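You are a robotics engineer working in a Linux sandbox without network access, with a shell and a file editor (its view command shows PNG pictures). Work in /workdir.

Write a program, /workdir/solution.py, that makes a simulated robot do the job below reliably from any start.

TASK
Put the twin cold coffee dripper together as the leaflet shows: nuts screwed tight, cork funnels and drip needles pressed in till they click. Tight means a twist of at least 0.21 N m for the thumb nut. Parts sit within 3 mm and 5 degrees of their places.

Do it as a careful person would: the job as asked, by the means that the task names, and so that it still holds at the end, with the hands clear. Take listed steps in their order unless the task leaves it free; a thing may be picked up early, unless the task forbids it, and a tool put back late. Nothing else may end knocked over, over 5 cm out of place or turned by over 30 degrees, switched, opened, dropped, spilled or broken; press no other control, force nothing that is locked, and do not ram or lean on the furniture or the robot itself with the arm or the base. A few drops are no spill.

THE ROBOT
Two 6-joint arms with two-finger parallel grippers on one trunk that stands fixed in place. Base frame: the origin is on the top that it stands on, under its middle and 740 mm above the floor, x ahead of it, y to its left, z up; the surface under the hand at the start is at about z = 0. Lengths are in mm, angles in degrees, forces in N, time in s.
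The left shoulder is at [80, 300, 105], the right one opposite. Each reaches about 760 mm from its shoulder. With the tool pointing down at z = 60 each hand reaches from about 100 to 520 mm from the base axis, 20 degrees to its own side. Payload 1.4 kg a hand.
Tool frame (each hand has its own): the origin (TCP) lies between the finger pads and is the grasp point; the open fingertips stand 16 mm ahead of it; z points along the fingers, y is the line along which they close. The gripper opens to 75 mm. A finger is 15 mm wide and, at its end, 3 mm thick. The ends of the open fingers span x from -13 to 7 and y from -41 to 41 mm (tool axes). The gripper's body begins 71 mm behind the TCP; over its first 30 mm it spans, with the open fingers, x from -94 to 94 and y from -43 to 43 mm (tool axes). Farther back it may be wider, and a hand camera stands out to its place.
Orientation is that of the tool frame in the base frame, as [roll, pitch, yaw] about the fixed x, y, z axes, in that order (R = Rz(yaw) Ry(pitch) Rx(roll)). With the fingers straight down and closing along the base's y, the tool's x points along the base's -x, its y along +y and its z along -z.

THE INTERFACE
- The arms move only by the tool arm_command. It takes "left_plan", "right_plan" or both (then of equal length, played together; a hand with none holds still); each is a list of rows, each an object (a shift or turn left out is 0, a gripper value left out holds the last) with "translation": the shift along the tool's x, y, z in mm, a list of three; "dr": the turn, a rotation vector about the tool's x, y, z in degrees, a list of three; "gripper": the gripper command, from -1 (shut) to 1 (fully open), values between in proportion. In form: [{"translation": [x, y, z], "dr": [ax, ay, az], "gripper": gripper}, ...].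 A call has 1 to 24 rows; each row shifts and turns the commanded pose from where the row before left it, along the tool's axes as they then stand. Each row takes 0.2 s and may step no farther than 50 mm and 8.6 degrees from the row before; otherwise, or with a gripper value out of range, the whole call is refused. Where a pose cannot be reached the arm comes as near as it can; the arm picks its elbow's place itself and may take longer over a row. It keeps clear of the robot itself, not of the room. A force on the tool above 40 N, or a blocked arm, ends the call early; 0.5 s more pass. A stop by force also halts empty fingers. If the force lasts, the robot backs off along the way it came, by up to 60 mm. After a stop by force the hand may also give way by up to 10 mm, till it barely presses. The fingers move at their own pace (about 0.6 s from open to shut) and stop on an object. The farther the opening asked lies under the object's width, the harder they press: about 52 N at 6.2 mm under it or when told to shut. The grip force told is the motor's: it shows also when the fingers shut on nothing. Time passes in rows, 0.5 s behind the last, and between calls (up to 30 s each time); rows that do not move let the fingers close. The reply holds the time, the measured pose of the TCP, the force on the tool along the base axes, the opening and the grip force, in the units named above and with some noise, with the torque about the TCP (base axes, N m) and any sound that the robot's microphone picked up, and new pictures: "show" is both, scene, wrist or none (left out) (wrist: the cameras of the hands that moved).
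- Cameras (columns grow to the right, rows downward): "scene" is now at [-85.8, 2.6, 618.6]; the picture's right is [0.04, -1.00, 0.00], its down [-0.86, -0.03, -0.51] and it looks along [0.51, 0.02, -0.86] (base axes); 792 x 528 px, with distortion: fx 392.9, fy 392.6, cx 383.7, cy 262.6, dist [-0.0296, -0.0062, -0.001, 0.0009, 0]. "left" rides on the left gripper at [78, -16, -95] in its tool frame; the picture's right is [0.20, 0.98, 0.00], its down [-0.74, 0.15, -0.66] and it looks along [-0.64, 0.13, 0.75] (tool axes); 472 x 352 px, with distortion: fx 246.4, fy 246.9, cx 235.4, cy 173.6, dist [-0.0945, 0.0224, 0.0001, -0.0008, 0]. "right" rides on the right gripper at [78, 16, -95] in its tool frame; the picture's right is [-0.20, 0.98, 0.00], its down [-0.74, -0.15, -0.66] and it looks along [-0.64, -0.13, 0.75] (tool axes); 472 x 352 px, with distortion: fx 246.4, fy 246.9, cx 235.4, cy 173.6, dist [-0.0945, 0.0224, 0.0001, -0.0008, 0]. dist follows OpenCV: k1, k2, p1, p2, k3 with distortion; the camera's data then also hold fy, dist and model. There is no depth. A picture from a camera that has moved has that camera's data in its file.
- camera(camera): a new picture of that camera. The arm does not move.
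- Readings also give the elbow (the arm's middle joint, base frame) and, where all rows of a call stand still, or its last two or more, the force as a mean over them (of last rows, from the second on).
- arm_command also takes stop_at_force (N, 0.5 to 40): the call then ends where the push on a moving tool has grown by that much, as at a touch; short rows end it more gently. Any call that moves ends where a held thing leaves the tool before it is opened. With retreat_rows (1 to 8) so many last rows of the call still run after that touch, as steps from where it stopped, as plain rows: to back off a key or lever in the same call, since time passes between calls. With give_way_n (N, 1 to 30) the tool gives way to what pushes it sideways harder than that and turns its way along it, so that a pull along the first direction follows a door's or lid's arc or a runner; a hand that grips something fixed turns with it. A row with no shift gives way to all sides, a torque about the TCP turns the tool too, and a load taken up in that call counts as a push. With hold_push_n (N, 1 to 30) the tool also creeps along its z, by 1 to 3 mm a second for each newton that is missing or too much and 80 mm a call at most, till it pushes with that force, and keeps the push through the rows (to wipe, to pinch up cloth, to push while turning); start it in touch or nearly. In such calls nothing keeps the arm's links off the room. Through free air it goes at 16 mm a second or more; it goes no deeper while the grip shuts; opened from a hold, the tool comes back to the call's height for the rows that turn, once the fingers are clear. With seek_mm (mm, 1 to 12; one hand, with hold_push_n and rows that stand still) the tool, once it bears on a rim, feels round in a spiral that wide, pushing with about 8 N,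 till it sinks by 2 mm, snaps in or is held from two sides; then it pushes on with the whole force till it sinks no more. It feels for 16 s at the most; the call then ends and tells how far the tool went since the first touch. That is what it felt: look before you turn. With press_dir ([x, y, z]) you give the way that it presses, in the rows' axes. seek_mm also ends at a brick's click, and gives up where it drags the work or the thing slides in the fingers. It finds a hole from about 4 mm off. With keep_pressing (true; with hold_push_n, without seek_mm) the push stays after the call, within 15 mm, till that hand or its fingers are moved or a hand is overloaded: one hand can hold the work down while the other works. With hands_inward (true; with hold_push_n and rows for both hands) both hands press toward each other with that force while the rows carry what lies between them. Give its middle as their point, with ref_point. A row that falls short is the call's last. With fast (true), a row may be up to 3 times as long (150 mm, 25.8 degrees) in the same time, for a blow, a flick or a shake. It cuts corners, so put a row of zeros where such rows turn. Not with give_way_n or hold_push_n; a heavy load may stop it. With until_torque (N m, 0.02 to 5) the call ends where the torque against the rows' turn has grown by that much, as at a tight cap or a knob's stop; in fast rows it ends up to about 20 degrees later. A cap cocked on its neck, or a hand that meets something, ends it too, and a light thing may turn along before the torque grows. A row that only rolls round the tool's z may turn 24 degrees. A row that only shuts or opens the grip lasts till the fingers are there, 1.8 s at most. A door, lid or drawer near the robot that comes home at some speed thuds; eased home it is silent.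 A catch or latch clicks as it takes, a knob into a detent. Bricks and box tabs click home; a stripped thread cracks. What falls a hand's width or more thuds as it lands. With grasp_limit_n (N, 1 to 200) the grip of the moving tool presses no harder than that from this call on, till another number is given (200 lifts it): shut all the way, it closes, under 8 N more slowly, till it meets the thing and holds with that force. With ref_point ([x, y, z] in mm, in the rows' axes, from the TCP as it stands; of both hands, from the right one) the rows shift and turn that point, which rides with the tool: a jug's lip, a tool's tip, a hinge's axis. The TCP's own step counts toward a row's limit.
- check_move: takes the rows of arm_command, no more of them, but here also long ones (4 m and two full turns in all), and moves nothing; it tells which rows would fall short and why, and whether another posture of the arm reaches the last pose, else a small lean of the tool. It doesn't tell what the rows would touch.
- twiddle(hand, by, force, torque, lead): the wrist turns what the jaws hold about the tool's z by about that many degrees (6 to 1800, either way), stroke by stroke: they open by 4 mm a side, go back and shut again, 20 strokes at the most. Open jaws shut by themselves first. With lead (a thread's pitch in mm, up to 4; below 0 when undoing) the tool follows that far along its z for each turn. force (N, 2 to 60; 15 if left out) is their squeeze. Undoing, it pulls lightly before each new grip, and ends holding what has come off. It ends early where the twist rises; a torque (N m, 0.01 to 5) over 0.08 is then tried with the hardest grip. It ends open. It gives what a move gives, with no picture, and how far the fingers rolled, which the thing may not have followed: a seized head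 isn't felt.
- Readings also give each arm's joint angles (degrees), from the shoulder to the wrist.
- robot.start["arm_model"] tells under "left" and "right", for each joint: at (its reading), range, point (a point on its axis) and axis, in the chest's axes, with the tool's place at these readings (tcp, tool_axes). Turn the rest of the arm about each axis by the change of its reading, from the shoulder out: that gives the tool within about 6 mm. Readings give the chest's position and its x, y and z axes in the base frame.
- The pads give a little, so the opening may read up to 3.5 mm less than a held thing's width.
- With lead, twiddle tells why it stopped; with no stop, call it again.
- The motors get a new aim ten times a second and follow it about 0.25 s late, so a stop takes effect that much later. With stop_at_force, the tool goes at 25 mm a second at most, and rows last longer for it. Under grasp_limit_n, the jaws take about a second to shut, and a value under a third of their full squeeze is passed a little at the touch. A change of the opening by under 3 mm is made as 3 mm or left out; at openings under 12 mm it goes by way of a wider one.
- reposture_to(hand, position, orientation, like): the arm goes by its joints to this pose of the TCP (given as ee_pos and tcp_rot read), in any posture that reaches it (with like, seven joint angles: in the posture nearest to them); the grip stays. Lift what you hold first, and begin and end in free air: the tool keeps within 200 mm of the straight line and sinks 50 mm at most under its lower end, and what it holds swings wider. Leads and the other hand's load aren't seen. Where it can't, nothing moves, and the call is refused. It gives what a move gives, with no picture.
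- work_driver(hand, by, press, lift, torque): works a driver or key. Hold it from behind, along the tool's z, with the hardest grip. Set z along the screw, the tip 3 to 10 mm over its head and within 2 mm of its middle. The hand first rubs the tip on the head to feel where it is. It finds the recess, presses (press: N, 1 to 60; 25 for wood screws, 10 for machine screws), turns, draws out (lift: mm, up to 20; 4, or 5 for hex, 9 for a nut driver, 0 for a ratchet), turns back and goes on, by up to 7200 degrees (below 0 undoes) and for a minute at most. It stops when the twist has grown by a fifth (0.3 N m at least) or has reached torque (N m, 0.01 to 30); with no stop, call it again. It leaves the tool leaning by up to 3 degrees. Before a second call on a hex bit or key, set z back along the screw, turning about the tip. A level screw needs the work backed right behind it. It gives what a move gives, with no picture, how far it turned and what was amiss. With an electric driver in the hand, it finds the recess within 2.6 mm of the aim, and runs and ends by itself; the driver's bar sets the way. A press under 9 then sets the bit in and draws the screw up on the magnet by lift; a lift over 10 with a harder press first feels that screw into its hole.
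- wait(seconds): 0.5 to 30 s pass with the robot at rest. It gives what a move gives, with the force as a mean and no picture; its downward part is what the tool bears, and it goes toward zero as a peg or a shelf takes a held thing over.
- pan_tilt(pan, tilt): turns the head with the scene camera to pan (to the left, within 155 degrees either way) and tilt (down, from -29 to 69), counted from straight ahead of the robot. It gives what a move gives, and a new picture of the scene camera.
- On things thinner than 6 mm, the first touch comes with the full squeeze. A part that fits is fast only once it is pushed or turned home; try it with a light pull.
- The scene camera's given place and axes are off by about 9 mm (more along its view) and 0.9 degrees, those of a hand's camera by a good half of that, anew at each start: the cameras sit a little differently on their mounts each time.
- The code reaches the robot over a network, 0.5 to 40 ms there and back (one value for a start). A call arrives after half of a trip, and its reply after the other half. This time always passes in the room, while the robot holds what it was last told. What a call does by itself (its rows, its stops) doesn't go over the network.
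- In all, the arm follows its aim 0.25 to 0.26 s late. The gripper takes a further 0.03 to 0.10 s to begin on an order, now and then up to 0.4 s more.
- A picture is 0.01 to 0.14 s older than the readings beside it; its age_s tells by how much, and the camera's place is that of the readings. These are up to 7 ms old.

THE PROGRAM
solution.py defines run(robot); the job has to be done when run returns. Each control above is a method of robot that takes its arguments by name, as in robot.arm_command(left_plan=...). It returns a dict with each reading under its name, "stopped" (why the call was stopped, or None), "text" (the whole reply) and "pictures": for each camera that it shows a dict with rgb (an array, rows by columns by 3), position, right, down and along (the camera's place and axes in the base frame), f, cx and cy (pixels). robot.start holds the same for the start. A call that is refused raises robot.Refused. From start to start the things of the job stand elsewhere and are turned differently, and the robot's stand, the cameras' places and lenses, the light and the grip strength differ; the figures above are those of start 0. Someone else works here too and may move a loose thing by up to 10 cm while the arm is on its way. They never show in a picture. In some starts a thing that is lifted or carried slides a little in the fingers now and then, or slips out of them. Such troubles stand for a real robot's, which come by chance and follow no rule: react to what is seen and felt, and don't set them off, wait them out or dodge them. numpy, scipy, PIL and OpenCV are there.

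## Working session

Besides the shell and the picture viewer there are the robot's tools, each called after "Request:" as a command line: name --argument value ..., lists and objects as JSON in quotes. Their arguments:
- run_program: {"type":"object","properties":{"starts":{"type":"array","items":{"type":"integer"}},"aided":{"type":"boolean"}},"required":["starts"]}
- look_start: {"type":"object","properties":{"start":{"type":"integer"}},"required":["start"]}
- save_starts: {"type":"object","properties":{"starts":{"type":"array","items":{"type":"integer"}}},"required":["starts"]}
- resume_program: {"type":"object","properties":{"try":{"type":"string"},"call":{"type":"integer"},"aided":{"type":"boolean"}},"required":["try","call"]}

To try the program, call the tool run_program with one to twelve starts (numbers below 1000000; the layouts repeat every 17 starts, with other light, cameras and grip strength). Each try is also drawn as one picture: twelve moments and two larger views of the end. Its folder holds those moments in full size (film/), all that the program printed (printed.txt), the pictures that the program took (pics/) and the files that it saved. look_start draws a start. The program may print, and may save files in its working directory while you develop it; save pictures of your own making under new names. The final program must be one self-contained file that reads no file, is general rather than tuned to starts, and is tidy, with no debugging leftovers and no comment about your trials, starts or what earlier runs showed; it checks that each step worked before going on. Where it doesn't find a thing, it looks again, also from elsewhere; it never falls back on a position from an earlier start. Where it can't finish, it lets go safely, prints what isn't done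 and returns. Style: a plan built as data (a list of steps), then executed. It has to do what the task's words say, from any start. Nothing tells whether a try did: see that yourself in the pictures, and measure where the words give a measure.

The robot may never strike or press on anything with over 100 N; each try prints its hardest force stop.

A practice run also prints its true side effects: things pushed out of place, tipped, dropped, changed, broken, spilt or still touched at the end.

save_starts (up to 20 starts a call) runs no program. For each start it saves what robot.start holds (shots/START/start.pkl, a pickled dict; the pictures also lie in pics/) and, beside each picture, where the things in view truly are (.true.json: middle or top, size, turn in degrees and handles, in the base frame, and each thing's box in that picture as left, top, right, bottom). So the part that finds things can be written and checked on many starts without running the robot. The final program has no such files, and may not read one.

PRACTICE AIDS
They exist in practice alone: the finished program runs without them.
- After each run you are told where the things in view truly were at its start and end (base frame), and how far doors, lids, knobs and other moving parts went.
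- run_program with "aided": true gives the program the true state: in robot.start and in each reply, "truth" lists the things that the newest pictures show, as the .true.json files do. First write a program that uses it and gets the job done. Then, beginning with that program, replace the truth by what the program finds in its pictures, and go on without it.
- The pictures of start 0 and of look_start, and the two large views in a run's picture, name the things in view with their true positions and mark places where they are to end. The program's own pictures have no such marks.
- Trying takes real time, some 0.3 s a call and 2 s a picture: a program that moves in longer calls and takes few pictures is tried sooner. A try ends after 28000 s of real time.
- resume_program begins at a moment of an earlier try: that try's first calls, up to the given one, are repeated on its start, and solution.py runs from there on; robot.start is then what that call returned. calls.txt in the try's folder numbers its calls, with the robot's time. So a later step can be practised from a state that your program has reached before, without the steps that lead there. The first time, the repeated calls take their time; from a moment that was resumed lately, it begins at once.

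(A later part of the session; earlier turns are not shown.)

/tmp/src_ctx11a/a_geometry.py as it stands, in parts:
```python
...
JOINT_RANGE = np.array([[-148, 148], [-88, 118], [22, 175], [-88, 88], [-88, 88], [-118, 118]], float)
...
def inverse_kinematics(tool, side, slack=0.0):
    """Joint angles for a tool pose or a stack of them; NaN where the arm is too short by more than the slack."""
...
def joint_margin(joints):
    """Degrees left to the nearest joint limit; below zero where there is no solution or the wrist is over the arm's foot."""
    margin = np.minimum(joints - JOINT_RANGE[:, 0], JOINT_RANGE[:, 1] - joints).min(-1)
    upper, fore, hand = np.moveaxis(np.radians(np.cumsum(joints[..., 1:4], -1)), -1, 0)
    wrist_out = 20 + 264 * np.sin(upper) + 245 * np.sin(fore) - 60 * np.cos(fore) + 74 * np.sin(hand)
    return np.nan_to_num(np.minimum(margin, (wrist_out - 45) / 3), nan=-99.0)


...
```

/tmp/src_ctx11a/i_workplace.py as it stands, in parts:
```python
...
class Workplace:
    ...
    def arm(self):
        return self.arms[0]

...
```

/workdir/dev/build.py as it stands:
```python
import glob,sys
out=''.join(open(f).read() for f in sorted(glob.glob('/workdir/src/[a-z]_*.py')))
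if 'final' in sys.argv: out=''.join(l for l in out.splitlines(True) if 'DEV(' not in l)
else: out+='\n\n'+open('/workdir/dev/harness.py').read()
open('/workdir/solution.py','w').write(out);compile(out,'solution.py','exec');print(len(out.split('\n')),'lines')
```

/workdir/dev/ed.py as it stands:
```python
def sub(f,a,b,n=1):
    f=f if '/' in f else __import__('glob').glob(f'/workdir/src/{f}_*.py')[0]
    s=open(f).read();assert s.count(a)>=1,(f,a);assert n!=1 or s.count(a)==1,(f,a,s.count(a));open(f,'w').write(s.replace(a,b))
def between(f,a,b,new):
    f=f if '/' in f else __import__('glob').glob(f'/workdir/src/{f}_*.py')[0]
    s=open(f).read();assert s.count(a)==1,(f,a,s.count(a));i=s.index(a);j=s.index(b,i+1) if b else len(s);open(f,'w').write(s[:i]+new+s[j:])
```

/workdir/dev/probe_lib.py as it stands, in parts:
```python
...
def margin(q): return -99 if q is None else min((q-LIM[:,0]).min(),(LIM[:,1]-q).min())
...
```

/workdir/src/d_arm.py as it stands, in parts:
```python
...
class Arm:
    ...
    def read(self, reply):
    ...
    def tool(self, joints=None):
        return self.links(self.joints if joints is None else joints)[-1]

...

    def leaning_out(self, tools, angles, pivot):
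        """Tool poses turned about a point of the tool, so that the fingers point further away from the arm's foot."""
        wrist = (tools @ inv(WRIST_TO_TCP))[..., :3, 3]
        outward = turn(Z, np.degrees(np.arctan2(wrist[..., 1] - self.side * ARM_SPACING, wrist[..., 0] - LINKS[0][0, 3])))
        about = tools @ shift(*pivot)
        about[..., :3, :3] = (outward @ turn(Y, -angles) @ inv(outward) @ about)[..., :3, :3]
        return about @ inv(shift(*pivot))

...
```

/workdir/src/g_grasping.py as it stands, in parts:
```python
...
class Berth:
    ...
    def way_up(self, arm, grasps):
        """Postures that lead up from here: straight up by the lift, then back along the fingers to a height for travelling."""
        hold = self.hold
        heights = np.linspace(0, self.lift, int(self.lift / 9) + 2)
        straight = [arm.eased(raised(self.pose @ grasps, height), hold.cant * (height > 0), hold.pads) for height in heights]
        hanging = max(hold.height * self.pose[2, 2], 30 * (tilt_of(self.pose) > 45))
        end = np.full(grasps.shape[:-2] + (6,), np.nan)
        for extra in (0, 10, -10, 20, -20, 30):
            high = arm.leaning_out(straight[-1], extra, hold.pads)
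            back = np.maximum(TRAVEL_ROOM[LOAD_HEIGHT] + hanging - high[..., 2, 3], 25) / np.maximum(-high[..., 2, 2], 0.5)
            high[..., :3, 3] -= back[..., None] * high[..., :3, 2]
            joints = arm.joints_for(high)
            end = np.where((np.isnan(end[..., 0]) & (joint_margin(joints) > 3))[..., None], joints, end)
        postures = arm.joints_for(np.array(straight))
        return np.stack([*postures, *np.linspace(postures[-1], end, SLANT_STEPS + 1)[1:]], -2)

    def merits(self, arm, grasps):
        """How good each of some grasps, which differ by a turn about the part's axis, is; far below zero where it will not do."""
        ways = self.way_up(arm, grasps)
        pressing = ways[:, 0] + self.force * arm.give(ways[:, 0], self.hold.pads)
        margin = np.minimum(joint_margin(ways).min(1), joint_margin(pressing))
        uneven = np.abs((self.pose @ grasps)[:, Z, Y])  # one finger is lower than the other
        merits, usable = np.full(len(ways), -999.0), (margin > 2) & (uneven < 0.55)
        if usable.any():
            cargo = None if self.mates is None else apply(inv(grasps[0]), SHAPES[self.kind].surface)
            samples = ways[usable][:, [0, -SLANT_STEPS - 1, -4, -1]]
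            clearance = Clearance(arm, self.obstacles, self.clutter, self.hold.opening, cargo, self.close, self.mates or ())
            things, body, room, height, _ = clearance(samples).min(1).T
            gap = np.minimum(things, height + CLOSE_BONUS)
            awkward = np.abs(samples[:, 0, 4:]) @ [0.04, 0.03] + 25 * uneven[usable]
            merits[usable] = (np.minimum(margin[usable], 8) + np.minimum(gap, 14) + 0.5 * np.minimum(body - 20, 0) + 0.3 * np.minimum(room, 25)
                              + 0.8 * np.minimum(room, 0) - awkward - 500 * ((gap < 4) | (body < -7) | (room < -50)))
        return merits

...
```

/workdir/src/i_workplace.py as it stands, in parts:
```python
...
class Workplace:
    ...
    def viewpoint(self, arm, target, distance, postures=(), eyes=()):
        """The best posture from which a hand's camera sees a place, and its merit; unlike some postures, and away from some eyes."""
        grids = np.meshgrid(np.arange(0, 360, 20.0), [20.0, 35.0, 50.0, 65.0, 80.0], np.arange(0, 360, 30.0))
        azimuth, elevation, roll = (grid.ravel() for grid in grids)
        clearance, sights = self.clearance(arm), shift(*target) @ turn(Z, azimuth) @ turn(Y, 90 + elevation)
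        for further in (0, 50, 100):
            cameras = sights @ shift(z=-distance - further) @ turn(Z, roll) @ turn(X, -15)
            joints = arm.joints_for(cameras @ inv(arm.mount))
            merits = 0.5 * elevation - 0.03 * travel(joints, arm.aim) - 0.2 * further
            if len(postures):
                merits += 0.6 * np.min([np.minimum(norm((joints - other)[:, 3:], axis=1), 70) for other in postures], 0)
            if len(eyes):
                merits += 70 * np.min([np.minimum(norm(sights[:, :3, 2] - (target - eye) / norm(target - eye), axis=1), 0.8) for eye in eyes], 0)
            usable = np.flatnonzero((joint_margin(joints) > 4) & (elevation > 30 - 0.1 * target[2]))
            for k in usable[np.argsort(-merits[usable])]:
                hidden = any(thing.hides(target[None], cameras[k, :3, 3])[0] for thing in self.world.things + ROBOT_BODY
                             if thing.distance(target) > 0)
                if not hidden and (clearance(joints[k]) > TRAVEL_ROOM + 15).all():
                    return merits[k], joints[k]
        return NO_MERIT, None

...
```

```bash
cd /workdir; python3 - <<'E'
exec(open('/workdir/dev/ed.py').read())
sub('d','''    def leaning_out(self, tools, angles, pivot):''','''    def margin(self, joints):
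        """Degrees left to the nearest joint limit, also for the elbow as it truly stands: stretched, it spoils the readings."""
        elbow = inverse_kinematics(self.tool(joints), self.side)[..., 2]
        return np.minimum(joint_margin(joints), np.nan_to_num(elbow, nan=-99.0) - JOINT_RANGE[2, 0])

    def leaning_out(self, tools, angles, pivot):''')
sub('g','(joint_margin(joints) > 3))','(arm.margin(joints) > 3))')
sub('g','np.minimum(joint_margin(ways).min(1), joint_margin(pressing))','np.minimum(arm.margin(ways).min(1), joint_margin(pressing))')
sub('i','(joint_margin(joints) > 4)','(arm.margin(joints) > 4)')
E
cd runs/047_start23;  grep -v "^  #.*[^}]$" log.txt | sed -n '/STEP fit the right flask/,$p' | cut -c1-170 | grep -v "thing \|route\|poise\|pic v.*seat\|^locate\|^free" | head -120
```

```text
STEP fit the right flask state_52.pkl sim 160.9 real 259
take flask [293.81 157.37  -0.  ] right 51.97 38.0 70.0 to [ 370.42 -277.46   19.  ] 0.0
review flask [293.81 157.37  -0.  ] [ 1.33 -1.13 -0.  ] 0.29
review tank [462.18 100.16   0.  ] [-2.42 -2.68  0.  ] 0.62
   pic v024_approach.jpg
review flask [295.14 156.23  -0.  ] [-2.72  0.39  0.  ] 0.24
pinpoint [-0.61 -1.25  0.57]
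   pic v025_look.jpg
   truth flask [292.0, 150.0, 36.0] [0.0, 72.0] tilt 0 yaw -19.0 | believed-true [-0.18  5.38] 0.6 tilt 0.0
settle [ 1.08 -0.   10.5 ] [-0.6, -1.9, 1.6]
TROUBLE fit the right flask the right hand has come down on something
STEP fit the right flask state_58.pkl sim 175.2 real 274
take flask [292.42 156.63  -0.  ] right 51.66 45.0 60.0 to [ 370.42 -277.46   19.  ] 0.0
review flask [292.42 156.63  -0.  ] [ 0.45 -1.66  0.  ] 0.35
review tank [459.77  97.48   0.  ] [-0.91  0.72  0.  ] 0.56
   pic v026_approach.jpg
review flask [292.87 154.97  -0.  ] [5.05 4.94 0.  ] 0.22
pinpoint [ 0.22  0.25 -0.35]
   pic v027_look.jpg
   truth flask [292.0, 150.0, 36.0] [0.0, 72.0] tilt 0 yaw -19.0 | believed-true [ 6.14 10.16] -0.4 tilt 0.0
settle [-0.38  1.33  7.34] [0.4, 3.0, 2.0]
settle [-0.62  0.29  0.07] [-1.0, -0.7, 1.8]
gripped 52.6 [-1.16 -0.75 -0.67  0.12  0.25 -0.11]
lost flask [273.15 114.16  83.28]
STEP fit the right flask state_66.pkl sim 188.2 real 290
search ['flask'] [273.27 114.46  15.  ]
found flask [305.31 153.12   0.  ] 0.38
   pic v028_search.jpg
take flask [305.31 153.12   0.  ] right 51.39 22.0 60.0 to [ 370.42 -277.46   19.  ] 0.0
review flask [305.31 153.12   0.  ] [-0.35  2.28  0.  ] 0.28
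review tank [458.86  98.2    0.  ] [1.45 1.11 0.  ] 0.6
   pic v029_approach.jpg
review flask [304.96 155.4    0.  ] [ 0.67 -0.87  0.  ] 0.29
pinpoint [-0.98  0.1  -0.71]
   pic v030_look.jpg
   truth flask [303.0, 150.0, 36.0] [0.0, 72.0] tilt 0 yaw -18.0 | believed-true [1.65 4.63] -0.7 tilt 0.0
settle [ 1.67 -3.5  18.19] [-0.9, -1.8, 6.0]
TROUBLE fit the right flask the right hand has come down on something
STEP fit the right flask state_73.pkl sim 208.8 real 313
take flask [305.63 154.53   0.  ] right 50.53 22.0 100.0 to [ 370.42 -277.46   19.  ] 0.0
review flask [305.63 154.53   0.  ] [0.64 1.38 0.  ] 0.35
   pic v031_approach.jpg
review flask [306.27 155.91   0.  ] [-4.04 -1.2   0.  ] 0.31
pinpoint [-0.09  0.35 -0.61]
   pic v032_look.jpg
   truth flask [303.0, 150.0, 36.0] [0.0, 72.0] tilt 0 yaw -18.0 | believed-true [-0.85  5.07] -0.6 tilt 0.0
settle [  6.61 -14.64  62.55] [-1.7, -6.8, 18.5]
TROUBLE fit the right flask the right hand has come down on something
STEP fit the right flask state_79.pkl sim 219.0 real 325
take flask [302.24 154.71   0.  ] right 51.78 30.0 100.0 to [ 370.42 -277.46   19.  ] 0.0
review flask [302.24 154.71   0.  ] [ 2.13 -0.81  0.  ] 0.37
   pic v033_approach.jpg
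review flask [304.36 153.9    0.  ] [-1.73  2.48  0.  ] 0.34
pinpoint [ 0.04  2.39 -2.43]
   pic v034_look.jpg
   truth flask [303.0, 150.0, 36.0] [0.0, 72.0] tilt 0 yaw -18.0 | believed-true [-0.33  8.77] -2.4 tilt 0.0
settle [  7.64 -18.16  61.09] [-2.7, -9.1, 19.7]
TROUBLE fit the right flask the right hand has come down on something
STEP fit the right flask state_85.pkl sim 228.3 real 335
take flask [302.63 156.38   0.  ] right 51.52 45.0 60.0 to [ 370.42 -277.46   19.  ] 0.0
review flask [302.63 156.38   0.  ] [ 1.48 -1.32  0.  ] 0.3
review tank [460.31  99.31   0.  ] [-1.06 -1.42  0.  ] 0.53
   pic v035_approach.jpg
review flask [304.11 155.07   0.  ] [3.88 0.05 0.  ] 0.29
pinpoint [-1.67 -1.78  0.75]
   pic v036_look.jpg
   truth flask [303.0, 150.0, 36.0] [0.0, 72.0] tilt 0 yaw -18.0 | believed-true [3.33 3.34] 0.8 tilt 0.0
settle [-0.66  0.52  7.97] [0.2, 0.0, 2.3]
settle [-0.27  0.85 -0.57] [0.8, 1.5, 1.5]
gripped 52.8 [ 0.29 -0.39 -0.97  0.1   0.25  0.03]
inhand [ 0.31 -0.18  0.07  0.18  0.64  0.  ] 62.46 [ 1.88  0.15 -0.01  0.06  3.29 -0.  ] 46.72
   truth flask [266.0, 80.0, 133.0] [96.0, 170.0] tilt 2 yaw -18.0 | believed-true [1.9  4.57] 2.6 tilt 1.6
   pic v037_inhand.jpg
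bring 29.3 -0.39
inhand [ 1.15 -0.03  0.15  0.1   1.86 -0.  ] 63.22 [ 1.8   0.13  0.1   0.08  3.67 -0.  ] 42.95
   truth flask [291.0, -277.0, 145.0] [108.0, 181.0] tilt 0 yaw -78.0 | believed-true [0.78 0.99] 1.1 tilt 0.7
   pic v038_inhand.jpg
inhand [ 0.03 -0.07  0.26  0.22  0.62  0.  ] 68.15 [-2.2  -0.07  0.12  0.01 -3.81  0.  ] 48.3
   truth flask [366.0, -278.0, 69.0] [33.0, 106.0] tilt 1 yaw -78.0 | believed-true [0.38 0.72] 0.1 tilt 0.9
   pic v039_inhand.jpg
goal [0. 0. 0.] [-2.18 -1.29 -0.41  0.13  0.4  -0.19]
lower [ 0.39  0.26  0.39  0.14 -0.04  0.1 ] -2.0 3.0
VERIFY fit the right flask [ 1.33  1.22 -0.83 -1.39  0.39 -0.  ] 0.25 0.26
   pic v042_verify.jpg
   truth flask [369.0, -279.0, 55.0] [19.0, 91.0] tilt 0 yaw -78.0 | believed-true [1.42 1.54] 0.0 tilt 0.0
examined flask [ 370.42 -277.46   55.  ] [ 370.12 -277.26   53.97] 0.0 0.38
   truth flask [369.0, -279.0, 55.0] [19.0, 91.0] tilt 0 yaw -78.0 | believed-true [1.12 1.74] -1.0 tilt 0.0
   pic v043_examine.jpg
   pic v044_examine.jpg
INSPECT [-0.3   0.2  -1.03 -0.   -0.   -0.  ]
STEP fit the left cork state_104.pkl sim 268.0 real 389
take cork [147.62 119.1    0.  ] right 57.24 10.0 80.0 to [ 371.11 -177.46   89.5 ] 0.0
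review cork [147.62 119.1    0.  ] [-2.5  2.9  0. ] 0.78
review cup [287.98  59.99  -0.  ] [-1.55 -1.61  0.  ] 0.56
   pic v045_approach.jpg
review cork [145.12 122.     0.  ] [ 7.71 -3.08 -0.  ] 0.02
lost cork [145.12 122.     0.  ]
   pic v046_look.jpg
found cork [179.86  69.03   0.  ] 0.78
take cork [ 338.82 -477.47   -0.  ] right 57.22 10.0 -40.0 to [ 371.11 -177.46   89.5 ] 0.0
review cork [ 338.82 -477.47   -0.  ] [-1.68 -2.23  0.  ] 0.84
review filter [ 486.89 -445.63    0.  ] [-1.94 -2.82 -0.  ] 0.83
review lid [ 486.13 -369.43    0.  ] [-2.23 -3.38  0.  ] 0.81
review cup [ 461.5  -525.85    0.  ] [-5.76  2.13 -0.  ] 0.39
   pic v047_approach.jpg
review cork [ 337.14 -479.7    -0.  ] [-0.42  0.08  0.  ] 0.73
pinpoint [ 0.84 -0.97 -1.67]
   pic v048_look.jpg
   truth cork [181.0, 64.0, 8.0] [0.0, 16.0] tilt 0 yaw -128.0 | believed-true [ 156.56 -544.59] -1.7 tilt 0.0
settle [1.77 0.51 5.36] [-0.5, 0.3, 1.7]
settle [0.69 0.55 0.2 ] [0.3, 0.4, 1.3]
gripped 54.7 [ 0.08 -0.82 -0.3   0.12  0.15 -0.18]
inhand [-0.06 -0.15  0.06 -0.34 -0.3  -0.  ] 79.9 [-1.73  0.19  2.06 -0.19  2.83  0.01] 84.03
   truth cork [181.0, 64.0, 8.0] [0.0, 16.0] tilt 0 yaw -128.0 | believed-true [ 145.16 -535.58] 93.1 tilt 1.5
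   pic v049_inhand.jpg
bring 29.48 19.61
inhand [ 0.06 -0.25 -0.07 -0.39 -0.2   0.  ] 73.55 [-1.58  0.04  1.9  -0.16  2.64  0.01] 77.33
   truth cork [181.0, 64.0, 8.0] [0.0, 16.0] tilt 0 yaw -128.0 | believed-true [ 185.49 -242.35] 126.1 tilt 0.3
   pic v050_inhand.jpg
inhand [ 0.04 -0.19 -0.13 -0.2  -0.09  0.  ] 71.71 [-1.68  0.18  1.88  0.15  3.01 -0.02] 75.72
```

```bash
cd /workdir; wc -l src/*; cat dev/conf.txt; python3 dev/build.py; python3 -c "import ast;ast.parse(open('solution.py').read())"; ls runs | tail -15
```

```text
   142 src/a_geometry.py
   179 src/b_shapes.py
   268 src/c_vision.py
   403 src/d_arm.py
   194 src/e_finding.py
   273 src/f_survey.py
   149 src/g_grasping.py
   102 src/h_plan.py
   185 src/i_workplace.py
   510 src/j_job.py
    13 src/z_main.py
  2418 total
{'inspect':0.3}
2497 lines
043_start8
043_start9
044_start12
045_start5
046_start14
047_start17
047_start18
047_start19
047_start20
047_start21
047_start22
047_start23
047_start24
047_start25
047_start26
```

```bash
cd /workdir; cat src/j*; cat src/h* src/z*
```

```text
# ---------------------------------------------------------------------------
# Handling the parts
# ---------------------------------------------------------------------------
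HOVER = 10.0  # height over a rim from which the hand looks before it goes in
PRESSING_FORCES = (19, 19, 19, 22, 22, 26, 26, 30)  # N, one after the other
PRELOAD = 12.0  # N with which a press begins
THREAD_TURNS, THREAD_PITCH = 6.0, 1.0
TIGHT_TWIST = 0.30  # N m; safely over what is asked, and under that at which the fingers slip
LEAST_TWIST = 0.25  # as the mean of many readings, where the fingers do slip


def spiral(count):
    """Offsets along and across the camera's view that cover ever more ground around the middle."""
    return [np.sqrt(k) * np.array([1.4 * np.cos(2.4 * k), 0.8 * np.sin(2.4 * k), 0]) for k in range(count)]


def looks_seated(thing, off):
    """Whether a part that seems to be off its place by a shift and a turn may still be in it; it cannot be too low."""
    return norm(off[:2]) < 5 and off[2] < 3.5 and norm(off[3:5]) < (3.5 if thing.shape.height > 50 else 6)


class Job(Workplace):
    """The steps of the plan."""

    def __init__(self, robot):
        super().__init__(robot)
        self.way_out = []  # postures that lead back up from where the hand has gone down
        self.turned = {}  # degrees by which each nut has been screwed down
        self.fastened = set()  # the parts that have clicked or are tight

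    # -- places ---------------------------------------------------------------

    def seat_pose(self, step):
        return self.world.seat(*step.key)

    def beside(self, step):
        return [thing for (kind, place), thing in self.world.fitted.items() if kind in SEATS[step.kind].beside and place * step.place >= 0]

    def seat_berth(self, step):
        seat, world = SEATS[step.kind], self.world
        assembly = [world.base, *world.fitted.values()]
        obstacles = [thing for thing in world.things if thing.kind != step.kind or thing in assembly]
        return Berth(step.kind, HOLDS[step.kind], raised(self.seat_pose(step), seat.stop), seat.rims[0] + HOVER - seat.stop,
                     obstacles, world.clutter, self.beside(step), assembly)

    def sources(self, kind):
        """Berths of the parts that are still to be fitted; of one alone, if that is astray."""
        world, berths = self.world, []
        loose = [thing for thing in world.of_kind(kind) if thing not in world.fitted.values()]
        for thing in [thing for thing in loose if world.astray(thing)][:1] or loose:
            hold = HOLDS[kind] if thing.upright else HOLDS.get(f"lying {kind}", HOLDS[kind])
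            surface = apply(thing.pose, thing.shape.surface)
            touching = [other for other in world.things if other is not thing and other.distance(surface).min() < 3]
            lift = max(hold.lift, (SEATS[kind].rims[0] + HOVER) * world.on_base(thing))
            berths.append(Berth(kind, hold, thing.pose, lift, world.things, world.clutter, [thing] + touching))
        return berths

    def free_spots(self, kind, hold, lying=False):
        """Berths where a part can be left on the bare table, the roomiest first; the shelf goes back on its rest."""
        world = self.world
        obstacles = [thing for thing in world.things if thing is not self.arm.load]
        if lying:
            stances = [resting(kind, tilt, yaw) for tilt in FALLEN_TILTS.get(kind, ())[:1] for yaw in range(0, 360, 45)]
        else:
            stances = [turn(Z, yaw_of(world.base.pose) + yaw) for yaw in {"leg": (0, 90), "needle": (), "shelf": ()}.get(kind, (0,))]
            for rest in world.of_kind("shelf rest") if kind == "shelf" else ():
                yield Berth(kind, hold, raised(rest.pose, rest.shape.height), hold.lift, obstacles, world.clutter, [rest], [rest])
        places = np.array([(x, y, 0) for x in range(140, 500, 20) for y in range(-600, 601, 20)], float)
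        room = np.min([thing.distance(places + 10 * UP) for thing in obstacles + ROBOT_BODY + [world.clutter]], 0)
        room[~world.near_base(places, 380)] = 0
        while room.max() > 50:
            place = places[room.argmax()]
            room[norm(places - place, axis=1) < 50] = 0
            for stance in stances:
                yield Berth(kind, hold, shift(*place) @ stance, hold.lift, obstacles, world.clutter, mates=[])

    # -- going down to a berth and back up --------------------------------------

    def descend(self, way):
        """From the top of a way up to where it becomes straight, and a picture from there."""
        self.way_out = way
        return self.arm.view(self.arm.follow(way[:-SLANT_STEPS - 2:-1], rest=2, show="wrist"))

    def leave(self):
        """Back up to the height for travelling, and a picture from there."""
        arm, way = self.arm, self.way_out
        self.way_out = []
        nearest = norm(arm.tool(way)[:, :3, 3] - arm.tool()[:3, 3], axis=1).argmin()
        return arm.view(arm.follow(way[min(nearest + 1, len(way) - 1):] + arm.bias, rest=2, show="wrist"))

    def steer(self, poses, **options):
        """Move the load through nearby poses."""
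        return self.arm.glide(self.holding(np.array(poses)), **options)

    def holding(self, poses):
        arm = self.arm
        return arm.eased(poses @ inv(arm.grip), arm.hold.cant, arm.grip[:3, 3])

    def height_over(self, goal):
        return self.arm.load.foot[2] - goal[2, 3]

    # -- taking -----------------------------------------------------------------

    def fetch(self, step):
        """Take up a part in such a way that it can be brought to its place."""
        for attempt in range(10):
            if not self.world.searched or not self.sources(step.kind):
                self.search()
            sources, seat = self.sources(step.kind), self.seat_berth(step)
            if not sources:
                raise DeadEnd(f"no {step.kind} is to be found")
            carry = self.next_carry(sources, seat)
            if self.take(carry, look_around=attempt < 3):
                if carry.target is seat:
                    return
                self.set_down(carry.target)
        raise Trouble(f"the {step.kind} is not where it seemed to be")

    def next_carry(self, sources, seat):
        """The way to bring a part to its seat or, if it lies awkwardly, to a handier spot first."""
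        kind, hold, thing = seat.kind, sources[0].hold, sources[0].close[0]
        direct = Carry(NO_MERIT) if self.world.astray(thing) and kind != "needle" else best_carry(sources, seat, self.arms)
        if direct.merit > GOOD_MERIT:
            return direct
        options = [replace(direct, merit=direct.merit + 15)] if direct.arm else []
        for lying in (False,) if thing.upright else (False, True):
            for spot in self.free_spots(kind, hold, lying):
                carry = best_carry(sources, spot, self.arms, staging=True)
                if carry.arm:
                    erecting = lying and kind != "needle"
                    goal = replace(spot, pose=standing(*spot.pose[:2, 3])) if erecting else seat
                    onward = best_carry([spot.as_source()], goal, self.arms, staging=erecting)
                    if onward.arm:
                        options.append(replace(carry, merit=min(carry.merit, onward.merit - 10) - 25 * lying))
                if any(option.merit > GOOD_MERIT + 15 - 2 * len(options) - 25 * lying for option in options):
                    return max(options, key=lambda option: option.merit)
        if not options:
            raise Trouble(f"neither hand can get at the {kind}")
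        return max(options, key=lambda option: option.merit)

    def take(self, carry, look_around):
        """Take up a part; tells whether things were as expected, and it did."""
        self.use(carry.arm)
        arm, world, source = self.arm, self.world, carry.source
        thing, hold = source.close[0], source.hold
        DEV("take", thing.kind, thing.foot, arm.name, carry.merit, 180 - tilt_of(carry.grasp), heading_of(thing.pose @ carry.grasp), "to", carry.target.pose[:3, 3], tilt_of(carry.target.pose))
        views = [self.go_and_look(source.way_up(arm, carry.grasp)[-1], hold.opening)]
        near = [other for other in world.things if other.kind in LOOSE_KINDS and other not in world.fitted.values()
                and other is not thing and look_around and norm(other.foot - thing.foot) < 200 and views[0].steepness(other.foot) > 0.5]
        as_known = world.review(views[0], [thing] + near)
        DEV("view", "approach", views[0], [thing] + near, world.things)
        if as_known:
            views.append(self.descend(replace(source, pose=thing.pose).way_up(arm, carry.grasp)))
            as_known = world.review(views[1], [thing])
            if not as_known:
                DEV("view", "look", views[1], [thing], world.things)
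                views.append(self.leave())
        if not as_known:
            world.find_missing(views[-1])
            if thing not in world.things:
                arm.shunned.append(views[0].reading)
            return False
        pose = pinpoint(views, thing, world.things)
        DEV("view", "look", views[1], [Thing(thing.kind, pose)], [other for other in world.things if other is not thing])
        DEV("truth", arm, Thing(thing.kind, pose))
        self.way_out = replace(source, pose=pose).way_up(arm, carry.grasp)
        tool = pose @ carry.grasp
        heights = np.linspace(source.lift, 1, int(source.lift / 10) + 2)[1:]
        arm.glide(arm.eased(np.array([raised(tool, height) for height in heights]), hold.cant, hold.pads))
        arm.settle(tool)
        self.close_on(source)
        slip = difference(inv(arm.tool()) @ pose, inv(carry.grasp), hold.pads)
        arm.load, arm.hold, arm.grip = thing, hold, nudge(slip * [1, 0, 1, 0, 1, 0], hold.pads) @ inv(carry.grasp)
        DEV("gripped", arm.opening, slip)
        if thing.kind == "shelf" and not world.of_kind("shelf rest"):
            world.things.append(Thing("shelf rest", thing.pose @ shift(z=-FIXTURES["shelf"][0])))
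        self.check_load(self.leave(), carry.target)
        return True

    def check_load(self, view, target):
        """Make sure that the part is still between the fingers, and that it has not slid on its way to a seat."""
        arm, thing = self.arm, self.arm.load
        if abs(arm.opening - arm.hold.width) > 5:
            raise Trouble(f"the {thing.kind} has left the fingers")
        others = [other for other in self.world.things if other is not thing]
        slid, proof = find_slide(view, thing, arm.tool() @ shift(*arm.hold.pads), opaque(others))
        DEV("truth", arm, thing)
        DEV("view", "inhand", view, [slid if proof > arm.hold.proof else thing], others)
        if proof > arm.hold.proof:
            DEV("SLID", slid.foot - thing.foot, proof)
            thing.pose, arm.grip = slid.pose, inv(arm.tool()) @ slid.pose
            if self.world.base in target.mates and thing.kind != "needle":
                raise Trouble(f"the {thing.kind} has slid in the fingers")

    # -- putting ----------------------------------------------------------------

    def bring(self, berth):
        """Carry the load to just above a berth. Returns its turn there, and a picture."""
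        arm = self.arm
        merit, grasp = berth.best(arm, inv(arm.grip))
        DEV("bring", merit, heading_of(berth.pose @ grasp))
        if merit < NO_MERIT:
            raise Trouble(f"the {berth.kind} cannot be brought there as it is held")
        spin = grasp @ arm.grip
        self.check_load(self.go_and_look(berth.way_up(arm, grasp)[-1]), berth)
        view = self.descend(berth.way_up(arm, spin @ inv(arm.grip)))
        self.check_load(view, berth)
        return spin, view

    def set_down(self, spot):
        """Lower the load on a free spot till it comes no further, and leave it there."""
        goal = spot.pose @ self.bring(spot)[0]
        self.poise(raised(goal, 12), 2.0)
        for depth in range(-5, -36, -6):
            if not self.lower(goal, depth, depth + 3.5, 0):
                break
        self.let_go(shift(*(self.arm.load.foot - goal[:3, 3])[:2]) @ goal)
        self.leave()

    def put_aside(self, stances=(False, True)):
        """Set the load down on the best of the free spots, if there is any; lying only if it has to be."""
        arm = self.arm
        for lying in stances:
            spots = list(self.free_spots(arm.load.kind, arm.hold, lying))
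            merits = [spot.best(arm, inv(arm.grip))[0] - 0.02 * norm(spot.pose[:3, 3] - arm.load.foot) for spot in spots]
            if max(merits, default=NO_MERIT) > NO_MERIT:
                return self.set_down(spots[np.argmax(merits)])

    def let_go(self, pose):
        thing, self.arm.load = self.arm.load, None
        thing.pose = pose
        self.release(self.arm.hold.opening)

    def release(self, opening):
        """Take the strain off the arm, then open the fingers."""
        self.arm.follow([self.arm.joints], rest=0)
        self.arm.follow([self.arm.aim], opening=opening, rest=3)

    def poise(self, pose, tolerance=0.9):
        """Bring the load to rest at a pose, always coming from above so that the joints' friction acts alike."""
        arm = self.arm
        for _ in range(5):
            self.steer([raised(pose, height) for height in (5.5, 5.5, 2.5, 0)])
            error = arm.load.foot - pose[:3, 3]
            good = norm(error[:2]) < tolerance and abs(error[2]) < 3.5
            DEV("poise", error)
            if norm(error) > 20:
                raise Trouble(f"the {arm.load.kind} has met something")
            arm.learn_bias(self.holding(pose), 0.3 if good else 0.7)
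            if good:
                return

    def lower(self, goal, end, enough, shove):
        """Lower the load to a height over a pose, with a push if it sticks; tells whether it came down far enough."""
        arm, start = self.arm, self.height_over(goal)
        if start > end + 2:
            self.steer([raised(goal, height) for height in np.linspace(start, end, int((start - end) / 4) + 2)[1:]])
        if shove and self.height_over(goal) > enough:
            DEV("shove", shove, self.height_over(goal))
            joints = arm.joints_for(self.holding(raised(goal, end + 2)))
            arm.follow([joints + arm.bias + shove * arm.give(joints, arm.grip[:3, 3])], rest=0)
        DEV("lower", difference(arm.load.pose, goal, arm.load.foot), end, enough)
        return self.height_over(goal) < enough

    def pass_rim(self, goal, rim, end, shove):
        """Try to bring the load past a rim and on down to a height; tells whether it went in."""
        self.poise(raised(goal, rim + 5))
        if rim - end > 6:
            if not self.lower(goal, rim - 6, rim - 3.5, shove):
                return False
            goal = shift(*(self.arm.load.foot - goal[:3, 3]) * [0.5, 0.5, 0]) @ goal
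        return self.lower(goal, end - 2, end + min(3, 0.4 * rim), shove)

    def rise(self, goal, height):
< truncated lines 277-327 >
...DEV("truth", self.arm, thing)
        return match > 0.5 * sure(thing.kind) and (rival < 1.15 * match + 0.03 or looks_seated(thing, off))

    def inspect(self, step):
        """Make sure from two sides that a part sits in its place; if it does not, it counts as a loose part again."""
        world, thing = self.world, self.world.fitted[step.key]
        seen, credit = self.examine(thing)
        DEV("INSPECT", difference(seen.pose, thing.pose, thing.middle))
        if credit > 0.6 * BORNE_OUT and looks_seated(thing, difference(seen.pose, thing.pose, thing.middle)):
            return
        del world.fitted[step.key]
        self.fastened.discard(thing)
        if credit < BORNE_OUT:
            world.lose(thing)
            raise Trouble(f"the {thing.kind} is not in its place")
        thing.pose = seen.pose
        raise Trouble(f"the {thing.kind} sits askew")

    # -- fastening --------------------------------------------------------------

    def fastening_berth(self, step, force=0.0):
        world, thing = self.world, self.world.fitted[step.key]
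        return Berth(step.kind, HOLDS[SEATS[step.kind].handle or step.kind], standing(*thing.foot, yaw_of(world.base.pose)), 18,
                     world.things, world.clutter, [thing] + self.beside(step), force=force)

    def approach(self, step, berth, arm, grasp):
        """Bring the hand down to a part that is in its place; returns its berth as the camera sees it."""
        self.use(arm)
        way = berth.way_up(arm, grasp)
        self.go(way[-1], berth.hold.opening)
        seen = Sighting(self.world, self.descend(way), step).seat()
        berth = replace(berth, pose=seen @ inv(self.seat_pose(step)) @ berth.pose)
        self.way_out = berth.way_up(arm, grasp)
        arm.glide([raised(berth.pose, height) @ grasp for height in (10, 5, 1)])
        arm.settle(berth.pose @ grasp)
        return berth

    def close_on(self, berth):
        arm = self.arm
        arm.follow([arm.aim], opening=0, rest=4)
        if abs(arm.opening - berth.hold.width) > 4:
            arm.shunned.append(arm.joints)
            raise Trouble(f"the fingers did not close on the {berth.kind}")

    def press(self, step):
        """Press a part in till it clicks."""
        self.fit(step)
        thing = self.world.fitted[step.key]
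        if thing in self.fastened:
            return
        berth = self.fastening_berth(step, PRESSING_FORCES[3])
        hold, carry = berth.hold, best_carry([berth], berth, self.arms)
        if carry.arm is None:
            raise Trouble(f"neither hand can press the {step.kind}")
        self.approach(step, berth, carry.arm, carry.grasp)
        if hold.width < hold.opening:
            self.close_on(berth)
        arm, start = self.arm, self.arm.joints
        with suppress(Trouble):  # under this strain the arm may count as blocked; the click alone tells
            self.bear_down(hold.pads)
        if arm.clicked:
            self.fastened.add(thing)
            thing.pose = self.seat_pose(step)
        arm.resync(arm.joints_for(blend(arm.tool(start), arm.tool(), 0.5)))
        self.release(hold.opening)
        self.leave()
        if thing not in self.fastened:
            arm.shunned.append(start)
            raise Trouble(f"the {step.kind} did not click")

    def bear_down(self, point):
        """Press straight down with a point of the tool, ever harder, till something clicks."""
        arm, start = self.arm, self.arm.joints
        give, arm.clicked = arm.give(start, point), False
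        arm.follow([start + share * PRELOAD * give for share in (0.5, 0.5, 1)], rest=0)
        way, spin = (give @ arm.jacobian(start, point)).reshape(2, 3) @ link_poses(arm.aim, arm.side)[-1][:3, :3]
        for force in PRESSING_FORCES:
            if not arm.clicked:
                arm.command([{"dr": (0.7 * spin).tolist()}] * 3, hold_push_n=force, press_dir=(way / norm(way)).tolist())
                DEV("press", force, apply(arm.tool(), point) - apply(arm.tool(start), point))

    def best_stroke(self, berth):
        """The arm and the grasp for the longest clockwise stroke about a nut, and its length."""
        turns, options = np.arange(350, -1, -10.0), []
        for rank, arm in enumerate(self.arms):
            for lean in HOLDS["nut"].leans:
                grasps = turn(Z, turns) @ HOLDS["nut"].grasp(lean)
                merits = berth.merits(arm, grasps)
                for steps in range(4, 15):
                    worst = np.min([np.roll(merits, -k) for k in range(steps + 1)], 0)
                    options.append((4 * steps + worst.max() - 6 * rank - 0.3 * abs(lean - 22), arm, grasps[worst.argmax()], 10.0 * steps))
        merit, arm, grasp, stroke = max(options, key=lambda option: option[0])
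        if merit < NO_MERIT:
            raise Trouble("neither hand can turn the nut")
        DEV("stroke", arm.name, merit, 180 - tilt_of(grasp), heading_of(grasp), stroke)
        return arm, grasp, stroke

    def tighten(self, step):
        """Screw a nut down stroke by stroke, till the wrist feels that it is tight."""
        self.fit(step)
        nut, hold, berth = self.world.fitted[step.key], HOLDS["nut"], self.fastening_berth(step)
        if nut in self.fastened:
            return
        arm, grasp, stroke = self.best_stroke(berth)
        berth = self.approach(step, berth, arm, grasp)
        seat = raised(berth.pose, -self.nut_height(nut))

        def swing(start, end, pace, opening, pause, rest):
            """Set the fingers, wait so many rows for them, and turn the hand about the nut."""
            angles = np.linspace(start, end, int(np.ceil(abs(end - start) / pace)) + 1)[1:]
            aims = arm.joints_for(raised(seat, self.nut_height(nut) - 0.5) @ turn(Z, -angles) @ grasp) + arm.bias
            arm.send([arm.aim] * pause + [*aims] + [aims[-1]] * rest, {0: opening}, fast=True)

        idle, twists, angle = [0.055], [0.0], 0.0  # idle: the twists that the joints' friction alone shows
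        limit = max(self.turned[nut], 360 * THREAD_TURNS) + 400
        while nut not in self.fastened and self.turned[nut] < limit:
            if angle > stroke - 5:
                swing(angle, 0, 23, hold.opening - 6, 2, 1)
                angle = 0.0
            free = 360 * THREAD_TURNS - 120 - self.turned[nut]
            by = min(stroke - angle, free if free > 24 else 24 if twists[-1] < 0.07 else 9 if twists[-1] < 0.18 else 5)
            swing(angle, angle + by, 17, 0, 0 if angle else 3, 2)
            angle, self.turned[nut] = angle + by, self.turned[nut] + by
            nut.pose = raised(self.seat_pose(step), self.nut_height(nut))
            if abs(arm.opening - hold.width) > 4:
                raise Trouble("the fingers lost the nut")
            if free > 24:
                idle.append(arm.twist)
            twists.append(arm.twist - np.median(idle))
            DEV("twist", self.turned[nut], twists[-1], arm.aim - arm.joints, arm.reply[f"{arm.name}_moment"], arm.opening)
            if twists[-1] > TIGHT_TWIST or np.mean(twists[-8:]) > LEAST_TWIST:
                self.fastened.add(nut)
        self.way_out = replace(berth, pose=seat).way_up(arm, turn(Z, -angle) @ grasp)
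        arm.follow([arm.aim], opening=hold.opening, rest=3)
        self.leave()
        if nut not in self.fastened:
            raise Trouble("the nut does not get tight")

    def nut_height(self, nut):
        return THREAD_PITCH * max(0.0, THREAD_TURNS - self.turned[nut] / 360)

    # -- when things go wrong -----------------------------------------------------

    def recover(self):
        """Relax the arm and bring it up into free air, with whatever it still holds."""
        arm = self.arm
        arm.resync()
        if arm.load and abs(arm.opening - arm.hold.width) > 5:
            self.world.lose(arm.load)
            arm.load = None
        if not arm.load:
            arm.follow([arm.aim], opening=min(FULL_OPENING, max(arm.opening + 16, 34)), rest=3)
        if len(self.way_out):
            self.leave()

    def start_afresh(self, step):
        """After trouble, set down what is held so as to take it anew, or see whether the step's part is still in its place."""
        self.recover()
        if self.arm.load:
            self.put_aside(stances=(False,) if self.seat_berth(step).best(self.arm, inv(self.arm.grip))[0] > NO_MERIT else (False, True))
        elif step.key in self.world.fitted:
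            with suppress(Trouble):
                self.inspect(step)

    def attempt(self, step, tries=8):
        for number in range(1, tries + 1):
            try:
                if number > 1:
                    self.start_afresh(step)
                DEV("step", self, step)
                return getattr(self, step.action)(step)
            except Exception as trouble:
                DEV("TROUBLE", str(step), trouble, *[] if isinstance(trouble, Trouble) else ["CRASH", traceback.format_exc()])
                if number == tries or isinstance(trouble, DeadEnd):
                    raise

    def withdraw(self):
        """Put down what is still in the hand, and get the hands clear."""
        for _ in range(3):
            with suppress(Trouble):
                self.recover()
                if self.arm.load:
                    self.put_aside()
                return self.park()


# ---------------------------------------------------------------------------
# The plan
# ---------------------------------------------------------------------------
@dataclass(frozen=True)
class Seat:
    """Where a kind of part goes, with heights counted from the table or, for the way in, from the seat."""
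    places: tuple  # distances to the left of the base's middle
    height: float
    rims: tuple  # where the part meets the rims that it has to pass
    holder: str  # the part that it moves with
    play: float  # by how much it may stand off there
    beside: tuple = ()  # kinds of parts that the fingers come close to
    pecks: int = 7  # tries at a rim before it is taken anew
    shove: float = 3.0  # N that may help it past a rim
    lead: float = 0.0  # by how much the hand's camera sees the place too near
    stop: float = 0.0  # where the fingers let go
    rest: float = 0.0  # where it then stays till it is fastened
    fastening: str = None  # the action that fastens it
    handle: str = None  # how it is held for that, if not as it is carried


STATIONS, POSTS = (STATION, -STATION), (POST, -POST)
STUD_HEIGHT = 130.0  # of the middle of a leg's stud over its foot
SEATS = {
    "flask": Seat(STATIONS, 19, (5,), "base", 0.8, shove=4, lead=0.7),
    "cork": Seat(STATIONS, 83.5, (7.5,), "flask", 0.3, ("flask",), stop=5, rest=1.5, fastening="press", handle="cork's top"),
    "leg": Seat(POSTS, 8, (16,), "shelf", 0.6, shove=6, lead=1.0),
    "shelf": Seat((0.0,), 126, (26,), "base", 2.0, ("leg",), shove=4, lead=-1.0),
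    "nut": Seat(POSTS, 136, (16,), "leg", 0.2, ("shelf", "leg"), stop=6, rest=6, fastening="tighten"),
    "cup": Seat(STATIONS, 118, (18,), "shelf", 0.6, ("nut", "shelf")),
    "filter": Seat(STATIONS, 140, (46,), "cup", 0.6, ("shelf", "cup"), lead=1.0),
    "tank": Seat(STATIONS, 179, (24, 7), "cup", 0.8, ("shelf", "filter", "cup")),
    "needle": Seat(STATIONS, 212, (62, 16), "tank", 0.3, ("cup", "tank"), pecks=20, shove=0, lead=0.5, rest=1, fastening="press"),
    "lid": Seat(STATIONS, 267, (34, 7.5), "tank", 0.4, ("needle", "tank"), stop=5),
}


@dataclass(frozen=True)
class Step:
    action: str  # a method of Job
    kind: str
    place: float

    @property
    def key(self):
        return self.kind, self.place

    def __str__(self):
        side = "left " if self.place > 0 else "right " if self.place < 0 else ""
        return f"{self.action} the {side}{self.kind}"


def build_plan():
    """The steps in the order of the leaflet."""
    return [Step(action, kind, place) for kind, seat in SEATS.items() for place in seat.places for action in ("fit", seat.fastening) if action]


class Sighting:
    """The dripper as a hand's camera sees it, with each part standing off its holder as the picture tells."""

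    ARM_SPREAD = np.array([2.5, 2.5, 2, 0.35, 0.35, 0.35])

    def __init__(self, world, view, step):
        self.world, self.key = world, step.key
        self.frame = shift(*world.seat(*self.key)[:3, 3])
        self.copies = {thing: copy(thing) for thing in world.things}
        self.parts = {key: thing for key, thing in world.fitted.items() if key[1] * step.place >= 0}
        self.fixtures = [thing for thing in world.things if thing.kind in ("base", "leg rack", "needle rack")]
        self.keys = list({*self.parts, self.key})
        plays = [SEATS[key[0]].play * (1 if key in self.parts else 0.3) for key in self.keys]
        shown, scene = [self.copies[thing] for thing in self.fixtures + list(self.parts.values())], list(self.copies.values())
        start = align([view], shown, scene, self.frame, self.ARM_SPREAD, (4,), search=True)
        spread = np.r_[self.ARM_SPREAD, np.outer(plays, [1, 1, 0.15]).ravel()]
        pairs = [(view.suited_to(thing.kind), thing) for thing in shown]
        adjust(pairs, scene, self.assign, spread, (5, 4, 3, 2, 1.5), np.r_[start, np.zeros(3 * len(plays))])
        DEV("locate", difference(self.common, np.eye(4), self.frame[:3, 3]), overall_agreement(view, shown, scene), {key: offset[:2] for key, offset in self.offsets.items() if norm(offset) > 0.4})
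        DEV("view", "seat", view, shown, scene)

    def assign(self, values):
        self.common = self.frame @ nudge(values[:6]) @ inv(self.frame)
        self.offsets = dict(zip(self.keys, values[6:].reshape(-1, 3)))
        for thing in self.fixtures:
            self.copies[thing].pose = self.common @ thing.pose
        for key, thing in self.parts.items():
            motion = self.motion(*key)
            if thing.kind == "leg":  # its foot stays in the slot
                stud = thing.foot + STUD_HEIGHT * UP
                motion = nudge(np.r_[0, 0, 0, np.degrees(np.cross(UP, apply(motion, stud) - stud) / STUD_HEIGHT)], thing.foot)
            self.copies[thing].pose = self.common @ motion @ thing.pose

    def motion(self, kind, place):
        """How a part stands off from where it belongs on the base."""
        key = kind, place * (kind != "shelf")
        if key not in self.offsets:
            return np.eye(4)
        seat, (x, y, yaw) = self.world.seat(*key), self.offsets[key]
        return self.motion(SEATS[kind].holder, place) @ seat @ standing(x, y, 0, yaw) @ inv(seat)

    def seat(self):
        return self.common @ self.motion(*self.key) @ self.world.seat(*self.key)


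def run(robot):
    job, plan = Job(robot), build_plan()
    try:
        job.survey()
        while plan:
            job.attempt(plan[0])
            plan.pop(0)
    except Exception as trouble:
        print(f"Stopped, because {trouble}. Not done: {', '.join(map(str, plan))}.")
    if job.world.clutter:
        job.withdraw()
```

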